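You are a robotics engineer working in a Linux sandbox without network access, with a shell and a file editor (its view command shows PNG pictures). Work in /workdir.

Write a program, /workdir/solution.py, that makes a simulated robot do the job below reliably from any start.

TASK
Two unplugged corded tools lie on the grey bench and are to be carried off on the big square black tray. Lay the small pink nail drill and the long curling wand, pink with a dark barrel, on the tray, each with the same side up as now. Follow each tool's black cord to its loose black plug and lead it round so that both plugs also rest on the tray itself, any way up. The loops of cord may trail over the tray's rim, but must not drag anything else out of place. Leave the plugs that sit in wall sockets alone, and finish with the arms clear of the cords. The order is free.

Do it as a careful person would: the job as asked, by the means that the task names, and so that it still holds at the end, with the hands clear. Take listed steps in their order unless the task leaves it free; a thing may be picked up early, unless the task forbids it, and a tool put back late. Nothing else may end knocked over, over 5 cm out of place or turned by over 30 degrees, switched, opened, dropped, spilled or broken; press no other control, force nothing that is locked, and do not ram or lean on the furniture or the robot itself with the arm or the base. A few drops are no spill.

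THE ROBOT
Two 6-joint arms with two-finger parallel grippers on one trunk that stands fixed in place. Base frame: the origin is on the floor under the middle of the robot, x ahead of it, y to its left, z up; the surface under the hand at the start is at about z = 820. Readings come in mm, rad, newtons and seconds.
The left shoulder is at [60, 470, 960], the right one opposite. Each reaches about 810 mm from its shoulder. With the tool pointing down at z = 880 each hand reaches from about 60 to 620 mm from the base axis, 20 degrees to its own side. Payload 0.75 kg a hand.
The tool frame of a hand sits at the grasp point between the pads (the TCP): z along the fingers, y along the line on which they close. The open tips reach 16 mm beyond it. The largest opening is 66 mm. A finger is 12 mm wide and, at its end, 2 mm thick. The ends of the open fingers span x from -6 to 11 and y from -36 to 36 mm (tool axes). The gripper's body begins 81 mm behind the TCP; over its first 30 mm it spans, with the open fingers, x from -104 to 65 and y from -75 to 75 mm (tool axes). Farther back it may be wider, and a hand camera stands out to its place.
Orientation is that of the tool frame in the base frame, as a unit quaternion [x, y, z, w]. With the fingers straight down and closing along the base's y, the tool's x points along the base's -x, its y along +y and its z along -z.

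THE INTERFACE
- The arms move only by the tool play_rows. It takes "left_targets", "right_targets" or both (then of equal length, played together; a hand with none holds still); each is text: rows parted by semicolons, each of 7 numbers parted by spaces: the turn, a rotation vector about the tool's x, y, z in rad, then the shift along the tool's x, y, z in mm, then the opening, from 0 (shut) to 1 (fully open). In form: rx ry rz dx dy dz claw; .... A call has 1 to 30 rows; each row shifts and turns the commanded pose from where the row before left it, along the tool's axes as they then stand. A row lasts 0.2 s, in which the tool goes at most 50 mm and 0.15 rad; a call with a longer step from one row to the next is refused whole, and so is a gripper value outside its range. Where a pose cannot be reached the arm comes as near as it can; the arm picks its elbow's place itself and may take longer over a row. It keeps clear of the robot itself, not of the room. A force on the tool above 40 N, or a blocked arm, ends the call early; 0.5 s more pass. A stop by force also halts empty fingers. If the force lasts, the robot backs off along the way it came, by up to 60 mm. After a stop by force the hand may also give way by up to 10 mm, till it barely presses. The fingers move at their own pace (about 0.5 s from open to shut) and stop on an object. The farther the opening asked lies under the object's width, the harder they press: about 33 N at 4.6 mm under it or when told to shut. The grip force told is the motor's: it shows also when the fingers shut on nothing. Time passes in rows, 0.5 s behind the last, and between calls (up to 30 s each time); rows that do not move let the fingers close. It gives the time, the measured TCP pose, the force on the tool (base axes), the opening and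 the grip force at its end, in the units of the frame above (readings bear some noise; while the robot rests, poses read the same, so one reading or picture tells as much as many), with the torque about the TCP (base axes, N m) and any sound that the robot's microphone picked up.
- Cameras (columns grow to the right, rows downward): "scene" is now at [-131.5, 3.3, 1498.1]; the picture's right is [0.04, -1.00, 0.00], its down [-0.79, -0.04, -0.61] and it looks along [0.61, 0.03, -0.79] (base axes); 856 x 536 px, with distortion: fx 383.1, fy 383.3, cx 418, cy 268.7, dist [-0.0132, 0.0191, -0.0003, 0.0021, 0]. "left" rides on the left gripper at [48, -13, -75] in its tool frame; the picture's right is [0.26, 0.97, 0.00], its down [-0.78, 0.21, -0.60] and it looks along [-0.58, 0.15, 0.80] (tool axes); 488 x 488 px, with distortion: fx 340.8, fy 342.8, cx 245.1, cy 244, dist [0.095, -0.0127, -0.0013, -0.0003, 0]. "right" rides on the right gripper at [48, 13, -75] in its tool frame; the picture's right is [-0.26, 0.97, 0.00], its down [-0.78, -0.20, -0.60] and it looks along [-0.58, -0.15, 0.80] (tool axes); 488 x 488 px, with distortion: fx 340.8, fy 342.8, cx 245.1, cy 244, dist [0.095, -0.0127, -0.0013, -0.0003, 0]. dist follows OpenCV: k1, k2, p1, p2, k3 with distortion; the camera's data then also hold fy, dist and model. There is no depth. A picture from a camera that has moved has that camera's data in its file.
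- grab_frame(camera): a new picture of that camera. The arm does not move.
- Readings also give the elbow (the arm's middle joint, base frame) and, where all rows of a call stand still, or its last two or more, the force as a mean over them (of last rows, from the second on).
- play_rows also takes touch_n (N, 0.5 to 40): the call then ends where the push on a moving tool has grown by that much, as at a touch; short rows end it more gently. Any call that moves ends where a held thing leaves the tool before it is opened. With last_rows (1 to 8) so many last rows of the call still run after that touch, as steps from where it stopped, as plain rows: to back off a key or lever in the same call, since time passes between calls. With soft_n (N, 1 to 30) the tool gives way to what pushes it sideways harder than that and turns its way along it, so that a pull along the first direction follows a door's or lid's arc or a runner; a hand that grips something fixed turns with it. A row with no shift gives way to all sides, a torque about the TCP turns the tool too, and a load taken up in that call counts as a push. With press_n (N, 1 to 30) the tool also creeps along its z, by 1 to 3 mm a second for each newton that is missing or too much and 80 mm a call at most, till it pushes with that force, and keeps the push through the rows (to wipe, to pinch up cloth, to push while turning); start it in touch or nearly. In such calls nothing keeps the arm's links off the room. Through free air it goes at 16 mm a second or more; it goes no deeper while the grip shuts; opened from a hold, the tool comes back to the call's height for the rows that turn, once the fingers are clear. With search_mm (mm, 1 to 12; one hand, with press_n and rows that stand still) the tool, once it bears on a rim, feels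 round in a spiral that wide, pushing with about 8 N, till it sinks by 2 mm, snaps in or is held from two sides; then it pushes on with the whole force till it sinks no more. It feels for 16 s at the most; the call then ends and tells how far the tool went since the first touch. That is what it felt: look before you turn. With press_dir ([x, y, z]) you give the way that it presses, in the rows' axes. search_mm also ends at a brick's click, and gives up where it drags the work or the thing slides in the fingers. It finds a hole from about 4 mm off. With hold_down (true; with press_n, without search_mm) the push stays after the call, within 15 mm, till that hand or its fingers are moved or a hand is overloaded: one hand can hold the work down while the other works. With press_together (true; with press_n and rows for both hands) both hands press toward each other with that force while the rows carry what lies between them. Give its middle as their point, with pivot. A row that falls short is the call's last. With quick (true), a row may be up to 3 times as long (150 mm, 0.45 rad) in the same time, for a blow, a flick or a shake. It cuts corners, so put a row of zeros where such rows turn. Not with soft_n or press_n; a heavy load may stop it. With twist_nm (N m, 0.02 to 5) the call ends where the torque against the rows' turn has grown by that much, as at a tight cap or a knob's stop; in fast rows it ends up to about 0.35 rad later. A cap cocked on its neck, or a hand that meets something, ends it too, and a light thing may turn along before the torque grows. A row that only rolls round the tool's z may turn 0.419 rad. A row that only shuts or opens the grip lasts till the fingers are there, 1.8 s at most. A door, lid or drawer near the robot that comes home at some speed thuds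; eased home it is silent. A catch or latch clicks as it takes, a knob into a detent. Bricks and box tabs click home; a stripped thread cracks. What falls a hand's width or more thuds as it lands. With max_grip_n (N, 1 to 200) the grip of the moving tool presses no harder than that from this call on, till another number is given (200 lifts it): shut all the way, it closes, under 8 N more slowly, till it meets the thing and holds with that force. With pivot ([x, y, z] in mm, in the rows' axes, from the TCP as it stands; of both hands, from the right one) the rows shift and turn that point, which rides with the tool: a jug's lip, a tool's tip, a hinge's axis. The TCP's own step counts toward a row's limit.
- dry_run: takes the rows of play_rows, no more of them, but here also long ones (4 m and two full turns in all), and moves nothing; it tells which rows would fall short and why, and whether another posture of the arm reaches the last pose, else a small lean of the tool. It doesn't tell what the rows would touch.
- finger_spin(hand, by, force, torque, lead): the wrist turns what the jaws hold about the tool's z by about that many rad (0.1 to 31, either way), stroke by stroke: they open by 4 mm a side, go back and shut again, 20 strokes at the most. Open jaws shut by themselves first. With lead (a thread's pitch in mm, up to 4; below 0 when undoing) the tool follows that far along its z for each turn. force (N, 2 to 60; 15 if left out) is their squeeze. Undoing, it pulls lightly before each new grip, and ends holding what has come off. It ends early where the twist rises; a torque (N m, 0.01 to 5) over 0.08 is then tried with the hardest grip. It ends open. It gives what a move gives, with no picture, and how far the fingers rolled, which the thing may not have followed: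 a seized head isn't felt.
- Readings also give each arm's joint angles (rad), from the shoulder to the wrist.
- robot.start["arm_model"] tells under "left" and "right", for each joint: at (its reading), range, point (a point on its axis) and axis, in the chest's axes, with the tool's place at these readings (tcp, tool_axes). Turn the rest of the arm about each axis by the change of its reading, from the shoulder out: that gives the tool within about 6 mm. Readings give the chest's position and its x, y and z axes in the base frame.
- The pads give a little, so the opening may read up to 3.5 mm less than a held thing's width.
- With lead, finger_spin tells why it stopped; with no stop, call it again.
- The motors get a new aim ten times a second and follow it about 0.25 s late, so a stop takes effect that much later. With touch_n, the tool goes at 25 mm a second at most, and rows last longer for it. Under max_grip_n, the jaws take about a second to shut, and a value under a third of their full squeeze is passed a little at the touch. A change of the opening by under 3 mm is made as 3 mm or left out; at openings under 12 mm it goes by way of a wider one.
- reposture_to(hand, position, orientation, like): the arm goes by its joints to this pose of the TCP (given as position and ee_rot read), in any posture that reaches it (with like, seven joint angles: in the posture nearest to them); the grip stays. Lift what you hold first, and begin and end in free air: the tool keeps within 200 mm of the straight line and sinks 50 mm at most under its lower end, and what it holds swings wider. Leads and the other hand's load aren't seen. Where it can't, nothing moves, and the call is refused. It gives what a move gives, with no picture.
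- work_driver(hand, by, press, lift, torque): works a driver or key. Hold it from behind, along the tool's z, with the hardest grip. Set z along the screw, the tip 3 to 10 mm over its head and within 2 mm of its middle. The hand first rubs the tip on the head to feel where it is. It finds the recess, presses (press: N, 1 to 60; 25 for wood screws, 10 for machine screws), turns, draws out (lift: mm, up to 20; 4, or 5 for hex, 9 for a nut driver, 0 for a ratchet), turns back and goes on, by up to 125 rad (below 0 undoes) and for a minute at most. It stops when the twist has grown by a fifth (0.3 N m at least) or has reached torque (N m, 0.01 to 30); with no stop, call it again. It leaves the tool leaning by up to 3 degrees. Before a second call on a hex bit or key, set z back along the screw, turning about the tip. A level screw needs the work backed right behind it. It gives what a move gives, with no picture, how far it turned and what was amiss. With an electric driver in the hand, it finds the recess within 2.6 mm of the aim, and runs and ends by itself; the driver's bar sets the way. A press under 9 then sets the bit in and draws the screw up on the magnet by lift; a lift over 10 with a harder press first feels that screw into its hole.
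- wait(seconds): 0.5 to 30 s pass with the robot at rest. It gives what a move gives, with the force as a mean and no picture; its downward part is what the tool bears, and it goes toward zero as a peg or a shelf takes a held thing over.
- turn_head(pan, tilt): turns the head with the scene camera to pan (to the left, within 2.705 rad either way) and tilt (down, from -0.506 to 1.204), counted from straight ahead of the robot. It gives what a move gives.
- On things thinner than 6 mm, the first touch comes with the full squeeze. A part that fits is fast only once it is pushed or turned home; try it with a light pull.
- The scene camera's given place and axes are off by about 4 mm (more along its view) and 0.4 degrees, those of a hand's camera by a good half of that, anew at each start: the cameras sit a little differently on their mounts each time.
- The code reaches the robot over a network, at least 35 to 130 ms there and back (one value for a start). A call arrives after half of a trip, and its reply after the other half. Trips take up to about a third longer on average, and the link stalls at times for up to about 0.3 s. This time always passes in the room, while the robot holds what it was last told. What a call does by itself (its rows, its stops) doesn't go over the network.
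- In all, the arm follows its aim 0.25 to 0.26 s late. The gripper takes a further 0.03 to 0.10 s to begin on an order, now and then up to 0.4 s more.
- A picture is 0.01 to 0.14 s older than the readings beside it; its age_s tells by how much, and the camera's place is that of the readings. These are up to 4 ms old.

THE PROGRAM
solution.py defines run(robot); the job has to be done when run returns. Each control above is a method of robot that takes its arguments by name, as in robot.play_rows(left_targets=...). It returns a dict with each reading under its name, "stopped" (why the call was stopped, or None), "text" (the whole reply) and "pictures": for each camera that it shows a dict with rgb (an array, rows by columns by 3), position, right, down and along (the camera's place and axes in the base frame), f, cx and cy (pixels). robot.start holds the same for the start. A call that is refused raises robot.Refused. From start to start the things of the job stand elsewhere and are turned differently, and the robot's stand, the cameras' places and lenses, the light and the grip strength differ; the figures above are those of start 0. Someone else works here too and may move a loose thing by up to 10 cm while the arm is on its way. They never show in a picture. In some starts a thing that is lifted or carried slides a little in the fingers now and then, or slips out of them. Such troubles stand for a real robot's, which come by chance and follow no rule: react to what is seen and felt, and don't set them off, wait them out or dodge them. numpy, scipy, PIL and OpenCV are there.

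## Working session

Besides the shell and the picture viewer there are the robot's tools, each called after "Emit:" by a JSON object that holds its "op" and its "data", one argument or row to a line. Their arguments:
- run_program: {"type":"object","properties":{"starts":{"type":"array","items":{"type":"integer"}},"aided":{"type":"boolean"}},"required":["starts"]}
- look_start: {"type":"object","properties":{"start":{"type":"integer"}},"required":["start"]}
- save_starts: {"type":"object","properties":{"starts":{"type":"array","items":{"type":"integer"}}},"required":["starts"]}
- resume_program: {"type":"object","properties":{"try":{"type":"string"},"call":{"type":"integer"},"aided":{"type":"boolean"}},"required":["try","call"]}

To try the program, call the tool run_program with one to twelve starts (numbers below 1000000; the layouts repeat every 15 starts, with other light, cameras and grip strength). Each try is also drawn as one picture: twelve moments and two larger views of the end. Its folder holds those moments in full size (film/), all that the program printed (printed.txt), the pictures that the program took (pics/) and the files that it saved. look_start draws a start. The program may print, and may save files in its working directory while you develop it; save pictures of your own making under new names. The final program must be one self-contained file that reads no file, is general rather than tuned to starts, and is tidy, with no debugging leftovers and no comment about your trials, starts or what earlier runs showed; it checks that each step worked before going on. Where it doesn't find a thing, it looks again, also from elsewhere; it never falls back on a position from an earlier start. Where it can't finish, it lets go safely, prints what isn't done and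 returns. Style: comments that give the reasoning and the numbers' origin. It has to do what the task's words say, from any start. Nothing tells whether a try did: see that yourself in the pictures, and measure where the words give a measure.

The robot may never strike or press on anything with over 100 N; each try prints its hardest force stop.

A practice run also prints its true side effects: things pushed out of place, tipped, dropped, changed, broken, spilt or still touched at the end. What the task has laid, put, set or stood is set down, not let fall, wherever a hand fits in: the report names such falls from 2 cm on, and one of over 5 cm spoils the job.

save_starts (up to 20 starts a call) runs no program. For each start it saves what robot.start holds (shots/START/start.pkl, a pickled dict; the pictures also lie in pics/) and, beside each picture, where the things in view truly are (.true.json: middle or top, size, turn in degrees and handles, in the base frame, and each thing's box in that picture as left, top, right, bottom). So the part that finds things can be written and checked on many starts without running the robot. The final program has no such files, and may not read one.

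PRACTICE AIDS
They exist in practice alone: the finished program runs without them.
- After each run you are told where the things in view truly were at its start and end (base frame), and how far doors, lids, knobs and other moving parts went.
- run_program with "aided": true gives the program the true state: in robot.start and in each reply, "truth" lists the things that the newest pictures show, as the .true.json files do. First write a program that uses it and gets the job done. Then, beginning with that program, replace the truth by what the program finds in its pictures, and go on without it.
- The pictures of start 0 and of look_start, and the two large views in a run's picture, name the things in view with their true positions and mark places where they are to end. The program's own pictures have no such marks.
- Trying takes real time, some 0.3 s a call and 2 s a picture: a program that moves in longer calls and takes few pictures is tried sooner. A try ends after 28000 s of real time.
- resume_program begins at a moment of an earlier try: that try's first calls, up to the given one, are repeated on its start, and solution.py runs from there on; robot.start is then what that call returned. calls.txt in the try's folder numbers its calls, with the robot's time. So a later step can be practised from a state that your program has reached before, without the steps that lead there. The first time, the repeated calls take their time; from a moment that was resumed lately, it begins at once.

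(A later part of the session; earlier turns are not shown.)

```bash
cd /workdir/dev && cat parts/40_cords.py parts/60_model.py parts/65_reach.py
```

```text
# ---------------------------------------------------------------- finding the plugs and the cords

TRACE_Z = BENCH_Z + 8.0     # between a cord that lies flat and one that crosses a rim
TRACE_CELL = 2 * CELL
TRACE_STEP = 6              # cells; with 32 headings each step ends on its own cell
TRACE_HEADINGS = np.arange(32) * np.pi / 16
TRACE_MOVES = np.round(TRACE_STEP * along(TRACE_HEADINGS)[:, :2]).astype(int)


def tray_floor(view, tray):
    """The pixels that show the inside of the tray."""
    half = TRAY_INNER - 3
    square = [(x, y, 0.0) for x in (-half, half) for y in (-half, half)]
    floor, rim = (view.mask([tray.place(square) + (z - BENCH_Z) * UP]) for z in (TRAY_FLOOR, TRAY_RIM))
    return floor * rim > 0.5


def rubber_image(view, tray, span, big, covered):
    """How much each pixel looks like cord or plug, and the brightness of what lies
    behind things narrower than `span` pixels. `big` masks the large dark things, `covered` the tools.

    On the bench, rubber is darker than its background. On the tray it is lighter by a
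    sixth or more and lacks the tray's brown tinge.
    """
    smooth = blur(view.light, 1.0)
    disc = cv2.getStructuringElement(cv2.MORPH_ELLIPSE, (span, span))
    behind = cv2.morphologyEx(np.maximum(smooth, 0.9 * big), cv2.MORPH_CLOSE, disc)
    gloss = 0.2 * ramp(view.steepness(), 0.72, 0.85)    # seen from above, it mirrors the lamps
    rubber = ramp(view.light / np.maximum(behind, 0.05), 0.85, 0.7) * ramp(view.light - gloss, 0.64, 0.44)
    rubber = rubber * (1 - 0.7 * big)
    behind = np.where(big > 0.5, 0.4, behind)
    floor = tray_floor(view, tray)
    plain = floor & (cv2.dilate(smooth, np.ones((5, 5))) < 0.55) & (covered < 0.1)
    light, weight = np.log(blur(view.light, 0.6) + 0.01), plain
    for _ in range(3):
        # The tray's own shade is a mean without what stands out: a near one follows its
        # gloss, a wide one bridges the shadows on it.
        near, wide = (blur(light * weight, sigma) / np.maximum(blur(weight, sigma), 1e-6)
                      for sigma in (span / 3, 0.8 * span))
        shade = np.maximum(near, wide - 0.05)
        weight = plain * np.maximum(ramp(np.abs(blur(light - shade, 1.5)), 0.14, 0.05), 0.02)
    hue = view.red / np.exp(light)
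    contrast = (light - shade) / 0.2 + ((np.percentile(hue[floor], 35) - hue) / 0.2).clip(-0.1)
    rubber[floor] = (ramp(contrast, 0.25, 0.9) * ramp(view.light, 1.05, 0.9))[floor]
    rubber *= 1 - covered
    return rubber * ramp(np.maximum(np.abs(view.red), np.abs(view.blue)), 0.13, 0.07), behind


def full_contrast(behind):
    """In log brightness, rubber differs from the bench by over 0.45, from dark things by 0.12."""
    return 0.12 + 0.33 * ramp(behind, 0.45, 0.85)


def plug_candidates(view, rubber, behind):
    """Places of rubber blobs of a plug's size, as (score, centre); a clear plug scores 0.9."""
    z = BENCH_Z + PLUG.rest
    span = np.arange(-46.0, 47.0, CELL)
    radius = np.hypot(*np.meshgrid(span, span))
    core, ring = radius < 17, (radius > 34) & (radius < 44)
    # A plug's top may mirror just the tray's colour, so that only its sides show.
    filled = (rubber + cv2.morphologyEx(rubber, cv2.MORPH_CLOSE, np.ones((7, 7)))) / 2
    score = (cv2.filter2D(view.from_above(filled, z), -1, core / core.sum())
             - 0.6 * cv2.filter2D(view.from_above(rubber, z), -1, ring / ring.sum()))
    score[(MAP_X < 170) | (MAP_X > 780)] = 0     # the wall sockets lie beyond
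    score[:, np.abs(MAP_Y) > 700] = 0            # and so do the parked hands
    peaks = (score == ndimage.maximum_filter(score, 21)) & (score > 0.25)
    light, blobs = np.log(blur(view.light, 0.8) + 0.01), []
    for value, centre in zip(score[peaks], GRID[peaks] + z * UP):
        # Unlike a shadow, a plug has a sharp edge on every ray from its middle.
        rays = centre + (along(TRACE_HEADINGS) @ view.axes.T)[:, None] * np.arange(9.0, 33.0)[:, None]
        profile = view.sample(light, rays)
        steps = np.abs(profile[:, 5:] - profile[:, :-5]) / full_contrast(view.sample(behind, rays[:, 5:]))
        blobs.append((value - 0.5 * ramp(steps.max(1), 1.2, 0.4).mean(), centre))
    return blobs


def step_costs(view, rubber, behind, tray, hidden, front_edge):
    """What it costs a traced cord to pass each cell with each heading: 0 along a
    visible line of rubber, 1 over bare bench, about half where a cord could be unseen."""
    floor = tray_floor(view, tray)
    ink = view.from_above(-np.log(np.maximum(view.light, 0.05)), TRACE_Z)
    on_tray = view.from_above(rubber * floor, TRACE_Z)
    expected = full_contrast(view.from_above(behind, TRACE_Z))
    reach = np.abs(tray.local(GRID)[..., :2]).max(-1)
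    expected[reach < TRAY_HALF + 3] = 1e3       # the rim would pass for a cord
    blank = 0.55 + 0.45 * ramp(view.from_above(behind, TRACE_Z), 0.5, 0.7)
    blank[reach < TRAY_INNER - 12] = 0.8
    blank[hidden] = blank[MAP_X < front_edge] = 0.45
    cells = np.stack(np.meshgrid(np.arange(len(MAP_Y)), np.arange(len(MAP_X))), -1)[::2, ::2]

    def shifted(image, offset):
        return cv2.remap(image, (cells + offset[1::-1] / CELL).astype(np.float32), None,
                         cv2.INTER_LINEAR, borderMode=cv2.BORDER_REPLICATE)

    span = np.arange(-14.0, 15.0, CELL)
    offsets = np.stack(np.meshgrid(span, span, [0.0], indexing="ij"), -1)[:, :, 0]
    costs = []
    for angle, move in zip(TRACE_HEADINGS, TRACE_MOVES):
        local = offsets @ turn_z(angle)
        kernel = np.exp(-(local[..., 1] / 2.0) ** 2) * (np.abs(local[..., 0]) < 11)
        middle, side = np.r_[-move, 0] * TRACE_CELL / 2, along(angle + np.pi / 2)
        line = 0.0
        for image, full in ((ink, shifted(expected, middle)), (on_tray, 0.5)):
            image = cv2.filter2D(image, -1, kernel / kernel.sum())
            for off in (-1.5, 1.5):
                left, mid, right = (shifted(image, middle + (off + d) * side) for d in (-8, 0, 8))
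                line = np.maximum(line, ramp((mid - np.maximum(left, right)) / full, 0.15, 1.0))
        if abs(np.cos(angle)) < 0.5:            # the edge itself would pass for a cord
            line[MAP_X[::2] < front_edge + 4] *= 0.25
        costs.append(shifted(blur(blank, 3), middle) * (1 - line))
    return np.array(costs, np.float32)


class Trace:
    """The cheapest lines of a cord's length from one point to everywhere, by dynamic
    programming over place and heading. The fixed length forbids short cuts where a
    cord crosses itself or is hidden. Costs are counted in hundredths, for speed."""

    BENDS = (2, 4, 8, 11, 14, 17)   # each further 11 degrees within one step
    KINK = 200                      # any turn at all: a raised loop seen edge-on
    NEVER = 20000

    def __init__(self, costs, start, cord_length, expected=None):
        """`expected` is a line near which the cord should run, step for step."""
        self.steps = cord_length / (TRACE_STEP * TRACE_CELL)
        self.places = GRID[::2, ::2] + TRACE_Z * UP
        costs = np.round(100 * costs).astype(np.int16)
        first = np.minimum(length(self.places - start) ** 2 / 2, self.NEVER).astype(np.int16)
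        self.totals = [np.repeat(first[None], 32, 0)]
        for n in range(int(self.steps) + 4):
            total = self.totals[-1][np.arange(-len(self.BENDS), 32 + len(self.BENDS)) % 32]
            for bend in self.BENDS:
                total = np.minimum(total[1:-1], np.minimum(total[:-2], total[2:]) + bend)
            total = np.minimum(total, total.min(0) + self.KINK)
            total[:, :TRACE_STEP] = total[:, :, :TRACE_STEP] = self.NEVER   # no way round the map
            total = costs + [np.roll(t, m, (0, 1)) for t, m in zip(total, TRACE_MOVES)]
            if expected is not None:
                near = resample(expected, int(self.steps) + 1)[min(n + 1, int(self.steps))]
                total += np.int16(25 * ramp(length(self.places - near), 35, 180))
            self.totals.append(total)

    def line_to(self, centre, yaw):
        """(cost, line) of the best cord that runs into a plug seen at this place, and
        with this heading if that is known."""
        offset = centre - self.places
        i, j = np.nonzero(length(offset) < 50)
        aim = wrap(TRACE_HEADINGS[:, None] - heading(offset[i, j]))
        ending = 1.5 * aim ** 2 + ((length(offset[i, j]) + PLUG.anchor[0]) / 10) ** 2
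        if yaw is not None:
            ending += 20 * wrap(heading(offset[i, j]) - yaw) ** 2
        options = np.array([total[:, i, j] / 100 + ending + 0.08 * (n - self.steps) ** 2
                            for n, total in enumerate(self.totals)])
        steps, k, m = np.unravel_index(options.argmin(), options.shape)
        turns = np.abs((np.arange(32) + 16) % 32 - 16)
        bends = np.r_[0, np.cumsum(self.BENDS), [self.KINK] * 16][turns]
        cells = [np.array([i[m], j[m]])]
        for total in self.totals[:steps][::-1]:
            cells.append((cells[-1] - TRACE_MOVES[k]) % total.shape[1:])
            k = np.argmin(total[:, cells[-1][0], cells[-1][1]] + np.roll(bends, k))
        return options.min(), self.places[tuple(np.array(cells[::-1]).T)]


def fit_plug(view, vote, start, yaws, doubt):
    """Fit a plug's silhouette near a pose, from each of these headings. The cord may
    have rolled it. `doubt` is the cost of 1 rad of roll or 10 mm of height, as a share
    of the silhouette. Returns the pose and the share of the silhouette that is rubber."""
    area = view.mask(parts_of(PLUG, start)).sum()

    def score(p):
        penalty = doubt * area * (p[4] ** 2 + ((p[2] - start.position[2]) / 10) ** 2)
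        pose = Pose(view.at_height(np.r_[p[:2], start.position[2]], p[2]), p[3], p[4])
        return view.overlap(vote, parts_of(PLUG, pose)) - penalty

    _, p = max((climb(score, (*start.position, yaw, start.roll), (4, 4, 3, 0.2, 0.3)) for yaw in yaws),
               key=lambda fit: fit[0])
    pose = Pose(view.at_height(np.r_[p[:2], start.position[2]], p[2]), p[3], p[4])
    seen = max(view.overlap(vote != 0, parts_of(PLUG, pose)), 0.4 * area, 1.0)
    return pose, view.overlap(vote > 0, parts_of(PLUG, pose)) / seen
# ---------------------------------------------------------------- the cord's model

LINKS = 16              # about 55 mm each; the last one is the plug
BENDING_LENGTH = 185.0  # the cube root of stiffness over weight per length
FRICTION = 0.45
PLUG_FRICTION = 0.22    # a plug tumbles over its pins sooner than it would slide
PLUG_WEIGHT = 1100.0    # forces are counted in mm of cord that weigh as much
ROOT_STIFFNESS = 3.0    # of the joint in the tool, against the others
MEMORY = 0.8            # how far a cord strives back to the shape in which it first lay


def skew(v):
    matrix = np.zeros(v.shape + (3,), v.dtype)
    matrix[..., [2, 0, 1], [1, 2, 0]] = v
    return matrix - matrix.swapaxes(-1, -2)


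def small_turn(v):
    """Like turn(), for short vectors, and much quicker (Cayley's formula)."""
    half = skew(v / 2)
    return np.eye(3, dtype=v.dtype) + (half + half @ half) * (2 / (1 + (v * v).sum(-1) / 4))[..., None, None]


def turn_between(start, end):
    """The rotation vectors, in the base frame, that take one set of frames to another."""
    m = end @ np.ascontiguousarray(start.swapaxes(-1, -2))
    sine = (m - m.swapaxes(-1, -2))[..., [2, 0, 1], [1, 2, 0]]
    size = length(sine) + 1e-6
    return sine * (np.arctan2(size, m[..., 0, 0] + m[..., 1, 1] + m[..., 2, 2] - 1) / size)[..., None]


class Cords:
    """Many copies of one cord: a chain of springy links, fixed in its tool, that sags,
    slides on the bench with friction and catches under the scale's plate. Each
    link's frame has x along it."""

    FIELDS = ("root", "root_axes", "frames", "rest", "stuck", "load", "tension", "stiffness", "friction",
              "beside", "shove")
    CHAIN = 2 * np.eye(LINKS) - np.eye(LINKS, k=1) - np.eye(LINKS, k=-1)
    MOVED_BY = np.kron(np.tri(LINKS), np.ones((3, 3))).astype(np.float32)

    def __init__(self, shape, pose, points):
        """One cord, at ease as it runs through these points, the last being the plug's middle."""
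        self.root, self.root_axes = pose.place(shape.anchor), pose.axes
        steps = np.diff(np.vstack([self.root, points]), axis=0)
        link = length(steps[:-1]).mean()
        self.lengths = np.float32(length(steps))
        self.weights = np.float32([link] * (LINKS - 1) + [PLUG_WEIGHT])
        self.radii = np.float32([CORD_RADIUS] * (LINKS - 2) + [PLUG.rest - 4] * 2)
        self.frames = turn_z(heading(steps)) @ turn(np.outer(np.arcsin(unit(steps)[:, 2]), (0, -1, 0)))
        self.rest = np.vstack([pose.axes[None], self.frames[:-1]]).swapaxes(1, 2) @ self.frames
        self.stuck, self.load, self.tension = points[:, :2], self.weights, self.weights
        self.stiffness, self.friction = BENDING_LENGTH ** 3 / link, [FRICTION] * (LINKS - 2) + [PLUG_FRICTION] * 2
        self.beside = np.zeros(LINKS)   # which nodes are beside the scale, not above it
        self.shove = 0.0                # the force on the scale
        for name in Cords.FIELDS:
            setattr(self, name, np.float32([getattr(self, name)]))

    def take(self, index):
        """Copies of the cords with these indices."""
        other = copy.copy(self)
        for name in self.FIELDS:
            setattr(other, name, getattr(self, name)[np.asarray(index)])
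        return other

    def nodes(self):
        return self.root[:, None] + np.cumsum(self.lengths[:, None] * self.frames[..., 0], 1)

    def moments(self):
        """The moment with which each joint turns the link after it."""
        eased = np.concatenate([self.root_axes[:, None], self.frames[:, :-1]], 1) @ self.rest
        moments = self.stiffness[:, None, None] * turn_between(self.frames, eased)
        moments[:, 0] *= ROOT_STIFFNESS
        return moments

    def energy(self):
        """What the cords' bends have stored."""
        return (self.moments() ** 2).sum((1, 2)) / (2 * self.stiffness)

    def settle(self, ground, plug=None, pull=None):
        """Let the cords come to rest, by a few Newton steps on the links' turns.

        `plug` holds the plugs' (positions, axes) while they are in the hand. `pull` ties
        the nodes to where they stick with springs this stiff, in place of friction.
        """
        count, eye = len(self.root), np.eye(3, dtype=np.float32)
        chain = self.CHAIN.copy()
        chain[-1, -1] = 1 if plug is None else 31
        chain[0, 0] = 1 + ROOT_STIFFNESS
        springs = self.stiffness[:, None, None] * np.kron(chain + 0.02 * np.eye(LINKS), eye).astype(np.float32)
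        for _ in range(4):
            tangents = self.frames[..., 0]
            arms, nodes = self.lengths[:, None] * tangents, self.nodes()
            moments = self.moments()
            torques = moments.copy()
            torques[:, :-1] -= moments[:, 1:]

            # Each node is held along three directions: away from the scale, by its side and by
            # friction; along that side, by friction; and off the ground.
            floor, slope_x, slope_y, out_x, out_y, offset = np.moveaxis(ground[cell_of(nodes)], -1, 0)
            ways = np.stack([out_x, out_y, 0 * floor, -out_y, out_x, 0 * floor,
                             -slope_x, -slope_y, 0 * floor + 1], -1).reshape(count, LINKS, 3, 3)
            apart, underside = out_x * nodes[..., 0] + out_y * nodes[..., 1] + offset, nodes[..., 2] - self.radii
            # The plate overhangs, so a node that has come against the side can't slip off upward.
            low = underside < (BENCH_Z + SCALE_TOP) / 2
            self.beside = np.where(self.beside, low | (apart < 10), low & (apart > 0))
            gap = underside - np.where((apart < 0) & ~self.beside, SCALE_TOP, floor) - 1
            side = np.float32(120) * (self.beside & (apart < self.radii))
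            slip = nodes[..., :2] - self.stuck
            firm = np.empty_like(nodes)
            firm[..., :2] = (self.friction * self.load / np.maximum(length(slip), 2)
                             if pull is None else pull)[..., None]
            firm[..., 2] = self.weights / (1 + np.maximum(gap, 0))
            pushes = -firm * np.dstack([(ways[..., :2, :2] @ slip[..., None])[..., 0], np.minimum(gap, 0)])
            firm[..., 0] += side
            pushes[..., 0] += side * (self.radii - apart)
            if plug is not None:
                ways[:, -1], firm[:, -1] = eye, 500
                pushes[:, -1] = 500 * (plug[0] - nodes[:, -1])
                torques[:, -1] += 30 * self.stiffness[:, None] * turn_between(self.frames[:, -1], plug[1])

            levers = skew(arms).reshape(count, -1, 3)
            torques += np.cross(arms, self.carried(pushes, ways))
            slopes = ways.reshape(count, -1, 3) @ levers.swapaxes(1, 2) * self.MOVED_BY
            system = slopes.swapaxes(1, 2) @ (slopes * (firm + 0.1).reshape(count, -1, 1)) + springs
            swing = (self.tension * self.lengths)[..., None, None] * (
                eye - tangents[..., None] * tangents[..., None, :])     # a taut link resists turning
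            np.einsum("biaic->biac", system.reshape(count, LINKS, 3, LINKS, 3))[...] += swing
            step = np.linalg.solve(system, torques.reshape(count, -1, 1))
            pushes -= firm * (slopes @ step).reshape(firm.shape)
            self.load = 0.5 * self.load + 0.5 * np.where(gap < 3, pushes[..., 2], 0).clip(0, 3 * self.weights)
            self.tension = length(self.carried(pushes, ways))
            step *= 0.5 / np.maximum(np.abs(step).max(1, keepdims=True), 0.5)
            self.frames = small_turn(step.reshape(arms.shape)) @ self.frames
        self.shove = length(((pushes[..., 0].clip(0) * (side > 0))[..., None] * ways[:, :, 0])[:, :-1].sum(1))
        if pull is None:
            slip = self.nodes()[..., :2] - self.stuck
            self.stuck = self.stuck + slip * (1 - 2 / np.maximum(length(slip), 2))[..., None]

    def carried(self, pushes, ways):
        """The force that each link passes on."""
        forces = (pushes[..., None, :] @ ways)[..., 0, :]
        forces[..., 2] -= self.weights
        return np.cumsum(forces[:, ::-1], 1)[:, ::-1]
# ---------------------------------------------------------------- what the arms can do

UPPER_ARM, FOREARM, HAND = 306.0, 300.0, 200.0      # from the robot's arm model
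WRIST_REACH = 570.0     # of 606: stretched further, the joints' friction passes for a collision
DOWN = np.diag([-1.0, 1.0, -1.0])

# The fingers' backs and the corners of the gripper's body and camera, in the tool frame.
HAND_POINTS = np.array([(x, y, -40) for x in (-15, 20) for y in (-52, 52)]
                       + [(x, y, -81) for x in (-45, 45) for y in (-75, 0, 75)]
                       + [(-104, 0, -95), (70, 0, -70), (0, 0, -200)], float)


def shoulder_of(side):
    """Side is 1 for the left arm and -1 for the right one."""
    return np.array([60.0, 0.0, 960.0]) + np.multiply.outer(side, (0.0, 470.0, 0.0))


def within_reach(side, position, axes):
    """The hand's axes, leant away from the shoulder just enough for the wrist to reach."""
    out, fingers = position - shoulder_of(side), axes[..., 2]
    far = length(out)
    allowed = np.arccos(np.clip((far ** 2 + HAND ** 2 - WRIST_REACH ** 2) / (2 * HAND * far), -1, 1))
    actual = np.arccos(np.clip((fingers * out).sum(-1) / far, -1, 1))
    return turn(unit(np.cross(fingers, out)) * np.maximum(actual - allowed, 0)[..., None]) @ axes


def posture(side, positions, axes):
    """The wrist's place from the shoulder and its three joints' angles, with the elbow up,
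    along paths of the hand."""
    wrist = positions - HAND * axes[..., 2] - shoulder_of(side)
    far = length(wrist)
    slope = np.arcsin(wrist[..., 2] / far) - np.arccos(
        np.clip((far ** 2 + FOREARM ** 2 - UPPER_ARM ** 2) / (2 * far * FOREARM), -1, 1))
    forearm = along(heading(wrist)) * np.cos(slope)[..., None] + np.multiply.outer(np.sin(slope), UP)
    level, hinge = along(heading(wrist) + np.pi / 2), unit(np.cross(forearm, axes[..., 2]))
    bend = np.arccos(np.clip((forearm * axes[..., 2]).sum(-1), -1, 1))
    twist = np.arccos(np.clip((level * hinge).sum(-1), -1, 1))
    roll = np.unwrap(np.arctan2((hinge * axes[..., 0]).sum(-1), (hinge * axes[..., 1]).sum(-1)))
    return wrist, twist, bend, np.abs(roll)


def strain(side, positions, axes):
    """A cost for paths of the hand; infinite where a joint would come near its end or
    the wrist would pass through straight."""
    wrist, twist, bend, roll = posture(side, positions, axes)
    far = length(wrist)
    barred = ((far > WRIST_REACH + 2) | (far < 150) | (twist > 1.3) | (bend < 0.33) | (bend > 2.05)
              | (roll > 2.8) | (np.abs(heading(wrist)) > 1.9) | (length(wrist[..., :2]) < 110))
    return np.where(barred, np.inf, 0.3 * ramp(far, 540, 570) + 0.6 * ramp(bend, 0.55, 0.33)
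                    + 0.5 * ramp(roll, 2.4, 2.8) + 0.5 * ramp(twist, 0.7, 1.3)).max(-1)
```

```bash
cd /workdir/dev && cat parts/70_bench.py parts/77_clips.py
```

```text
# ---------------------------------------------------------------- the bench as one cord meets it

def discs_at(shape, positions, yaws):
    """A thing's footprint as discs (x, y, radius), for one pose or many."""
    return shape.discs @ turn_z(yaws).swapaxes(-1, -2) + (positions * (1, 1, 0))[..., None, :]


def gaps(first, second):
    """For each of the first discs, the gap to the nearest of the second."""
    first, second = first[..., None, :], second[..., None, :, :]
    return (length(first[..., :2] - second[..., :2]) - first[..., 2] - second[..., 2]).min(-1)


def tray_margin(tray, shape, discs):
    """How far inside the rim a thing lies. A plug's sleeve may stand out over it."""
    discs = discs[..., :1, :] if shape is PLUG else discs
    return (TRAY_INNER - TRAY_HALF - outside(tray, TRAY_SIZE, discs) - discs[..., 2]).min(-1)


def as_discs(nodes):
    return nodes * (1, 1, 0) + (0, 0, CORD_RADIUS)


class Bench:
    """Maps of all but one tool and its plug: the ground on which its cord lies, what
    that cord may drag or catch on, and what the hand has to clear."""

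    def __init__(self, survey, shape):
        view, self.survey = survey.view, survey
        self.height, self.drag, self.snag = np.zeros((3,) + GRID.shape[:2], np.float32)
        on_bench = (GRID[..., 0] > survey.front_edge + 20) & (np.abs(GRID[..., 1]) < 740)
        free = on_bench & ~grown(view.from_above(survey.big + survey.covered, TRACE_Z) > 0.5, 14)

        def region(image, radius):
            return opened((view.from_above(image, TRACE_Z) > 0.5) & free, radius)

        # Drag is the cost of each mm that a cord slides on a thing: light ones go along.
        # Snag is the cost of each mm that it presses on into a thing's side.
        foil = region(ndimage.binary_closing(blur(view.blue, 1.5) < -0.04, iterations=3), 20)
        self.add(grown(foil, 6), 1, drag=0.06)
        coloured = region(view.gaudy, 3)
        coloured |= region(view.pink, 3) & grown(coloured, 45)
        standing = region(view.light > 1.14, 10) & ~grown(foil, 10) | coloured & (GRID[..., 0] > 690)
        if survey.mixer is not None:
            standing &= outside(survey.mixer, MIXER_SIZE, GRID) > 30
        standing &= (GRID[..., 0] > 660) | (np.abs(GRID[..., 1]) > 540) & (GRID[..., 0] > 480)    # not glare
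        self.add(grown(standing, 10), 150, drag=0.01)
        self.add(grown(coloured & ~standing, 14), CLIP_HEIGHT, drag=0.06, snag=0.06)
        if survey.mixer is not None:
            self.add(outside(survey.mixer, MIXER_SIZE, GRID) < 8, MIXER_SIZE[2], drag=0.001, snag=0.02)
        rim = outside(survey.tray, TRAY_SIZE, GRID)
        self.add(rim < 6, TRAY_SIZE[2], snag=0.004)
        self.add(rim < -11, TRAY_FLOOR - BENCH_Z)

        other = other_tool(shape)
        self.others = np.vstack([discs_at(s, p.position, p.yaw)
                                 for s, p in ((other, survey.tools[other]), (PLUG, survey.plugs[other]))])
        self.other_cord = as_discs(survey.lines[other])
        self.add(np.any([grown(marked(self.others[self.others[:, 2] > r - 8]), r) for r in (12, 20, 28)], 0),
                 36, drag=0.01, snag=0.03)

        # For each cell: the ground's height and slope, and the scale's nearest side as a plane.
        lying = blur(self.height * (self.height < 100), 5)
        self.off_scale = GRID[..., 0] + 1e3
        if survey.scale is not None:
            plate = opened(outside(survey.scale, SCALE_SIZE, GRID) < 0, 25)
            self.off_scale = blur(distance_to(plate) - distance_to(~plate), 2)
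            self.add(self.off_scale < 8, SCALE_SIZE[2], drag=0.002)
        self.outward = along(heading(np.dstack(np.gradient(self.off_scale))))
        self.ground = np.float32(np.dstack([BENCH_Z + lying, *np.gradient(lying, CELL), self.outward[..., :2],
                                            self.off_scale - (self.outward * GRID).sum(-1)]))
        self.tall = np.where(self.height > 100, 320, self.height)   # any of them may be the lamp
        self.tall[MAP_X < 200] = 20                                 # the robot's base
        self.tall[MAP_X > 800] = 300                                # the row of bottles
        for side in (1, -1):
            self.tall[length((GRID - shoulder_of(side))[..., :2]) < 100] = 200
        if survey.mixer is not None:
            x, y, _ = np.moveaxis(survey.mixer.local(GRID), -1, 0)
            self.tall[(np.abs(y) < 55) & (x > -140)] = 500          # its head overhangs its foot
            self.add((np.abs(y) < 50) & (x > 50), 500, drag=0.02)
        self.overhung = ramp(distance_to(self.tall > 400), 50, 0)
        self.room = distance_to((self.tall > 0) | ~on_bench)
        self.cord = self.cord_points(shape)
        self.way_round = None if survey.scale is None else self.way_along_cord()

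    def add(self, mask, height, drag=0.0, snag=0.0):
        self.height[mask], self.drag[mask], self.snag[mask] = height, drag, snag

    def cord_points(self, shape):
        """The traced cord as the model's nodes: on the ground, and rising to its two ends."""
        survey, view = self.survey, self.survey.view
        tool, plug, line = survey.tools[shape], survey.plugs[shape], survey.lines[shape].copy()
        line[[0, -1]] = view.at_height(np.array([tool.place(shape.anchor), plug.place(PLUG.anchor)]), TRACE_Z)
        points = resample(line, LINKS)[1:]
        cells = cell_of(points)
        depth = -self.off_scale[cells]
        z = self.ground[cells][:, 0] + CORD_RADIUS
        if depth.max() < 25:    # a cord that only skirts the scale lies beside or behind it
            points += self.outward[cells] * (depth + 6).clip(0)[:, None]
        else:
            z += SCALE_SIZE[2] * ramp(depth, -70, -10)
        z[-3:] = np.maximum(z[-3:], plug.position[2] - np.array([20, 10, 0]))
        z[0] = max(z[0], tool.position[2] - 6)
        return np.vstack([view.at_height(points, z), plug.position])

    def way_along_cord(self):
        """Waypoints that lead the plug back along its cord, above the scale and ever higher.
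        The height stays under the length passed, so the cord peels off the bench slack."""
        scale, heights = self.survey.scale, np.array([250.0, 330, 420, 505, 570, 580])
        passed = [250, 370, 460, 540, 620, 740]
        points = scale.local(resample(self.cord[::-1], 760)[passed])
        points = scale.place(np.clip(points, (-np.inf, -SCALE_SIZE[1] / 2, 0), (np.inf, SCALE_SIZE[1] / 2, 0)))
        shoulder = shoulder_of(np.sign(scale.position[1]))
        out = (points - shoulder) * (1, 1, 0)
        reach = np.sqrt((WRIST_REACH + HAND - 35) ** 2 - (BENCH_Z + heights - shoulder[2]) ** 2)
        return points - unit(out) * (length(out) - reach).clip(0)[:, None] + np.outer(heights, UP)

    def rubbing(self, before, after):
        """The cost of one step of the cords' motion."""
        cells = cell_of(after)
        top, moved = BENCH_Z + self.height[cells], np.maximum(length((after - before)[..., :2]) - 0.5, 0)
        return (moved * (self.drag[cells] * ramp(after[..., 2] - top, 22, 6)
                         + self.snag[cells] * ramp(before[..., 2] - top, -1, -10)
                         + 0.03 * self.overhung[cells] * ramp(after[..., 2] - BENCH_Z, 100, 170))).max(-1)

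    def nearing(self, before, after):
        """The cost of a low stretch of cord closing in on the scale sideways, as if to slip under it."""
        cells = cell_of(after)
        outward, tangents = self.outward[cells], unit(np.gradient(after, axis=1))
        closing = (((before - after) * outward).sum(-1) - 0.3).clip(0) * (1 - (tangents * outward).sum(-1) ** 2)
        return 0.15 * (closing * ramp(self.off_scale[cells], 50, 15) * ramp(after[..., 2] - SCALE_TOP, 1, -8)).max(-1)

    def lasso(self, cords):
        """How surely each cord lies round the scale, as seen from the tray."""
        cells = cell_of(cords)
        beyond = (self.outward[cells] * unit(cords - self.survey.tray.position)).sum(-1)
        return ramp((ramp(cords[..., 2] - SCALE_TOP, 5, -5) * ramp(self.off_scale[cells], 160, 100)
                     * ramp(beyond, 0.2, 0.6)).mean(-1), 0.18, 0.33)

    def bumping(self, points, clearance):
        """The cost of these points of a hand or its load coming near what stands about."""
        room = points[..., 2] - BENCH_Z - self.tall[cell_of(points)]
        return 6 * ramp(room.reshape(len(points), -1).min(1), clearance, clearance - 25)
# ---------------------------------------------------------------- the hair clips
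# A clip that a cord runs through would be carried off. It is slid off that cord and laid
# aside first, and put back at the end, like any clip that a cord has pushed or tipped.

# A move along the bench: the fingers' place along the clip, the hand's move, the shifts from
# where the clip lies, and the opening if the fingertips press on it rather than grip it.
Slide = namedtuple("Slide", "hold move shifts opening")


def differs(pose, other, distance, angle):
    return length(pose.position - other.position) > distance or abs(wrap(pose.yaw - other.yaw)) > angle


def is_astray(pose, home):
    """The task allows 50 mm and 30 degrees; the head camera may be off by a fifth of that."""
    return differs(pose, home, 40, np.radians(24))


def crossing(survey, clip):
    """Where along a clip a cord crosses it, whether it runs through the clip rather than
    over it, and that cord's points from there; or None."""
    view, xs = survey.view, np.arange(-42.0, 45.0, 2.0)
    ridge = clip.place(np.c_[xs, 0 * xs, np.interp(xs, *CLIP_RIDGE.T)])
    colour = view.sample(np.hypot(view.red, view.blue), np.array([ridge, ridge + 2 * UP])).max(0)
    bare = colour.min() > 0.65 * np.median(colour)      # a cord that lies on top halves the colour
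    for line in survey.lines.values():
        points = resample(line, 300)
        (x, y, _), ways = clip.local(points).T, unit(ndimage.gaussian_filter1d(points, 4, axis=0, order=1))
        for k in np.flatnonzero((y[:-1] * y[1:] <= 0) & (np.abs(x[1:]) < CLIP.size[0] / 2)):
            if abs(ways[k] @ clip.axes[:, 1]) > 0.55:
                return SimpleNamespace(place=x[k], through=bare, points=points - points[k],
                                       in_jaws=bare and x[k] < CLIP_HINGE)
    return None


def sweep_distance(survey):
    """A map of the distance from all that the cords pass over on their way to the tray."""
    swept = np.zeros(GRID.shape[:2], np.uint8)
    for shape, line in survey.lines.items():
        points = np.vstack([line, survey.plugs[shape].position, survey.tray.place(standing_box(TRAY_SIZE))])
        cv2.fillConvexPoly(swept, cv2.convexHull(np.stack(cell_of(points)[::-1], 1).astype(np.int32)), 1)
    return distance_to(swept > 0)


class ClipPlanner:
    """Picks the best of many random ways of moving one clip."""

    COUNT = 2000

    def __init__(self, survey, clips, colour, rng):
        self.survey, self.bench, self.rng = survey, Bench(survey, DRILL), rng
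        self.colour, self.clip = colour, clips[colour]
        things = [(CLIP, pose) for pose in clips.values() if pose is not self.clip]
        things += list(survey.tools.items()) + [(PLUG, pose) for pose in survey.plugs.values()]
        self.things = np.vstack([discs_at(shape, pose.position, pose.yaw) for shape, pose in things])
        self.cords = as_discs(np.vstack([resample(line, 80) for line in survey.lines.values()]))

    def crowding(self, discs):
        return (ramp(gaps(discs, self.things).min(1), 20, -10) + ramp(gaps(discs, self.cords).min(1), 20, -10))

    def path(self, pose, hold, move):
        """The hand's way in a move of the clip, which lies at this pose and is held there."""
        positions, axes = hand_path(self.bench, CLIP, Pose(pose.place((hold, 0, 0)), pose.yaw), move)
        positions[-1, 2] = BENCH_Z + 17     # the fingertips on the bench, however the hand leans
        return positions, axes

    def hand_for(self, pose, hold, move):
        return [poses[0] for poses in self.path(pose, hold, move)]

    def best_move(self, holds, goals, yaw, cost):
        """Of these places along the clip for the fingers and these goals, the index of the
        best and a move for it; the move is None if the arm can do none."""
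        clip, moves = self.clip, np.zeros((self.COUNT, 17))
        m = moves.T
        m[SIDE], m[FLIP] = np.sign(clip.position[1]), self.rng.choice(2, self.COUNT)
        m[GOAL_YAW], m[LIFT:DESCENT + 1] = yaw, CLEARANCE
        m[[GOAL_X, GOAL_Y]] = (goals + holds[:, None] * along(m[GOAL_YAW]))[:, :2].T
        positions, axes = hand_paths(self.bench, CLIP, clip.position + np.outer(holds, along(clip.yaw)),
                                     np.full(self.COUNT, clip.yaw), moves, count=8)
        cost = (cost + 3 * self.crowding(discs_at(CLIP, goals, m[GOAL_YAW]))
                + strain(moves[:, SIDE, None], positions, axes)
                + 20 * np.abs(axes[:, -1, 2, 1])    # reaching far rolls the hand
                + self.bench.bumping(positions[:, :, None] + HAND_POINTS @ axes.swapaxes(-1, -2), 10))
        for k in (0, -1):
            cost += 3 * self.crowding(as_discs(positions[:, k, None] + [[-15], [15]] * axes[:, k, None, :, 1]))
        best = cost.argmin()
        return best, moves[best] if np.isfinite(cost[best]) else None

    def way_to(self, goals, yaw, cost):
        """A move that carries the clip by its hinge: elsewhere the fingers hold only thin edges."""
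        return self.best_move(np.full(self.COUNT, CLIP_HINGE), goals, yaw, cost)[1]

    def way_home(self, home):
        """A move back to about where the clip lay."""
        shifts = self.rng.uniform(-15, 15, (self.COUNT, 3)) * (1, 1, 0)
        return self.way_to(home.position + shifts, home.yaw, (length(shifts) / 25) ** 2)

    def way_aside(self):
        """A move to bare bench that no cord will sweep."""
        bare = self.survey.bare_bench()
        goals = self.rng.choice(bare[length(bare - self.clip.position) < 350], self.COUNT)
        cells = cell_of(discs_at(CLIP, goals, self.clip.yaw))
        cost = (6 * ramp(distance_to(~grown(marked(bare), 6))[cells].min(1), 50, 0) ** 2
                + 6 * ramp(sweep_distance(self.survey)[cells].min(1), 120, 0)
                + 0.002 * length(goals - self.clip.position))
        return self.way_to(goals, self.clip.yaw, cost)

    def way_up(self, roll):
        """A slide that rolls a tipped clip back onto its base. The shut fingertips drag that plate's
        upper edge beside the handle, where it stands free; anywhere else the clip would only skid."""
        holds, shifts = np.full(self.COUNT, 44.0), np.outer((12, 24), np.sign(roll) * self.clip.axes[:, 1])
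        goals = np.tile(self.clip.position + shifts[1], (self.COUNT, 1))
        return Slide(holds[0], self.best_move(holds, goals, self.clip.yaw, 0.0)[1], shifts, 0.0)

    def way_off(self, cord):
        """A slide of the clip along the cord into a free lane, and then lengthways off it.
        Jaws that hold the cord have to be opened by a press on the handle; otherwise the
        fingers take the end that goes ahead, 35 mm or more from the cord."""
        rng, clip, in_jaws = self.rng, self.clip, cord.in_jaws
        ways = rng.choice([1] if in_jaws else [-1] if cord.through else [-1, 1], self.COUNT)
        holds = cord.place + ways * rng.uniform(35, 45, self.COUNT)
        if in_jaws:
            holds[:] = CLIP_HINGE + 12
        lanes = rng.choice(cord.points[length(cord.points) < 120], self.COUNT)
        pulls = np.outer(cord.place + ways * rng.uniform(*(85, 100) if in_jaws else (66, 76), self.COUNT),
                         clip.axes[:, 0])
        view, height = self.survey.view, self.bench.height
        dark = view.from_above((view.light < 0.65) * (1 - view.gaudy), TRACE_Z) > 0.5
        blocked = grown(opened(dark, 14), 6)    # wider than a cord
        blocked |= (height > 0) & (height != CLIP_HEIGHT)
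        cost = (np.abs(holds) - 36).clip(0)
        for start, leg in ((0.0, lanes), (lanes, pulls)):
            for share in np.linspace(0.1, 1, 6):
                discs = discs_at(CLIP, clip.position + start + share * leg, clip.yaw)
                gap = gaps(discs, self.things).min(1)
                # A cord that is not pinched may come out by itself, which is not worth a push at other things.
                tight = ramp(gap, 24, -10) if in_jaws else np.where(gap > -2, ramp(gap, 8, -10), np.inf)
                cost += (length(leg) + 1) * (0.004 + 0.1 * tight ** 2 + 0.05 * blocked[cell_of(discs)].any(1))
        best, move = self.best_move(holds, clip.position + lanes + pulls, clip.yaw, cost)
        return Slide(holds[best], move, np.array([lanes[best], lanes[best] + pulls[best]]), 5.0 if in_jaws else None)
```

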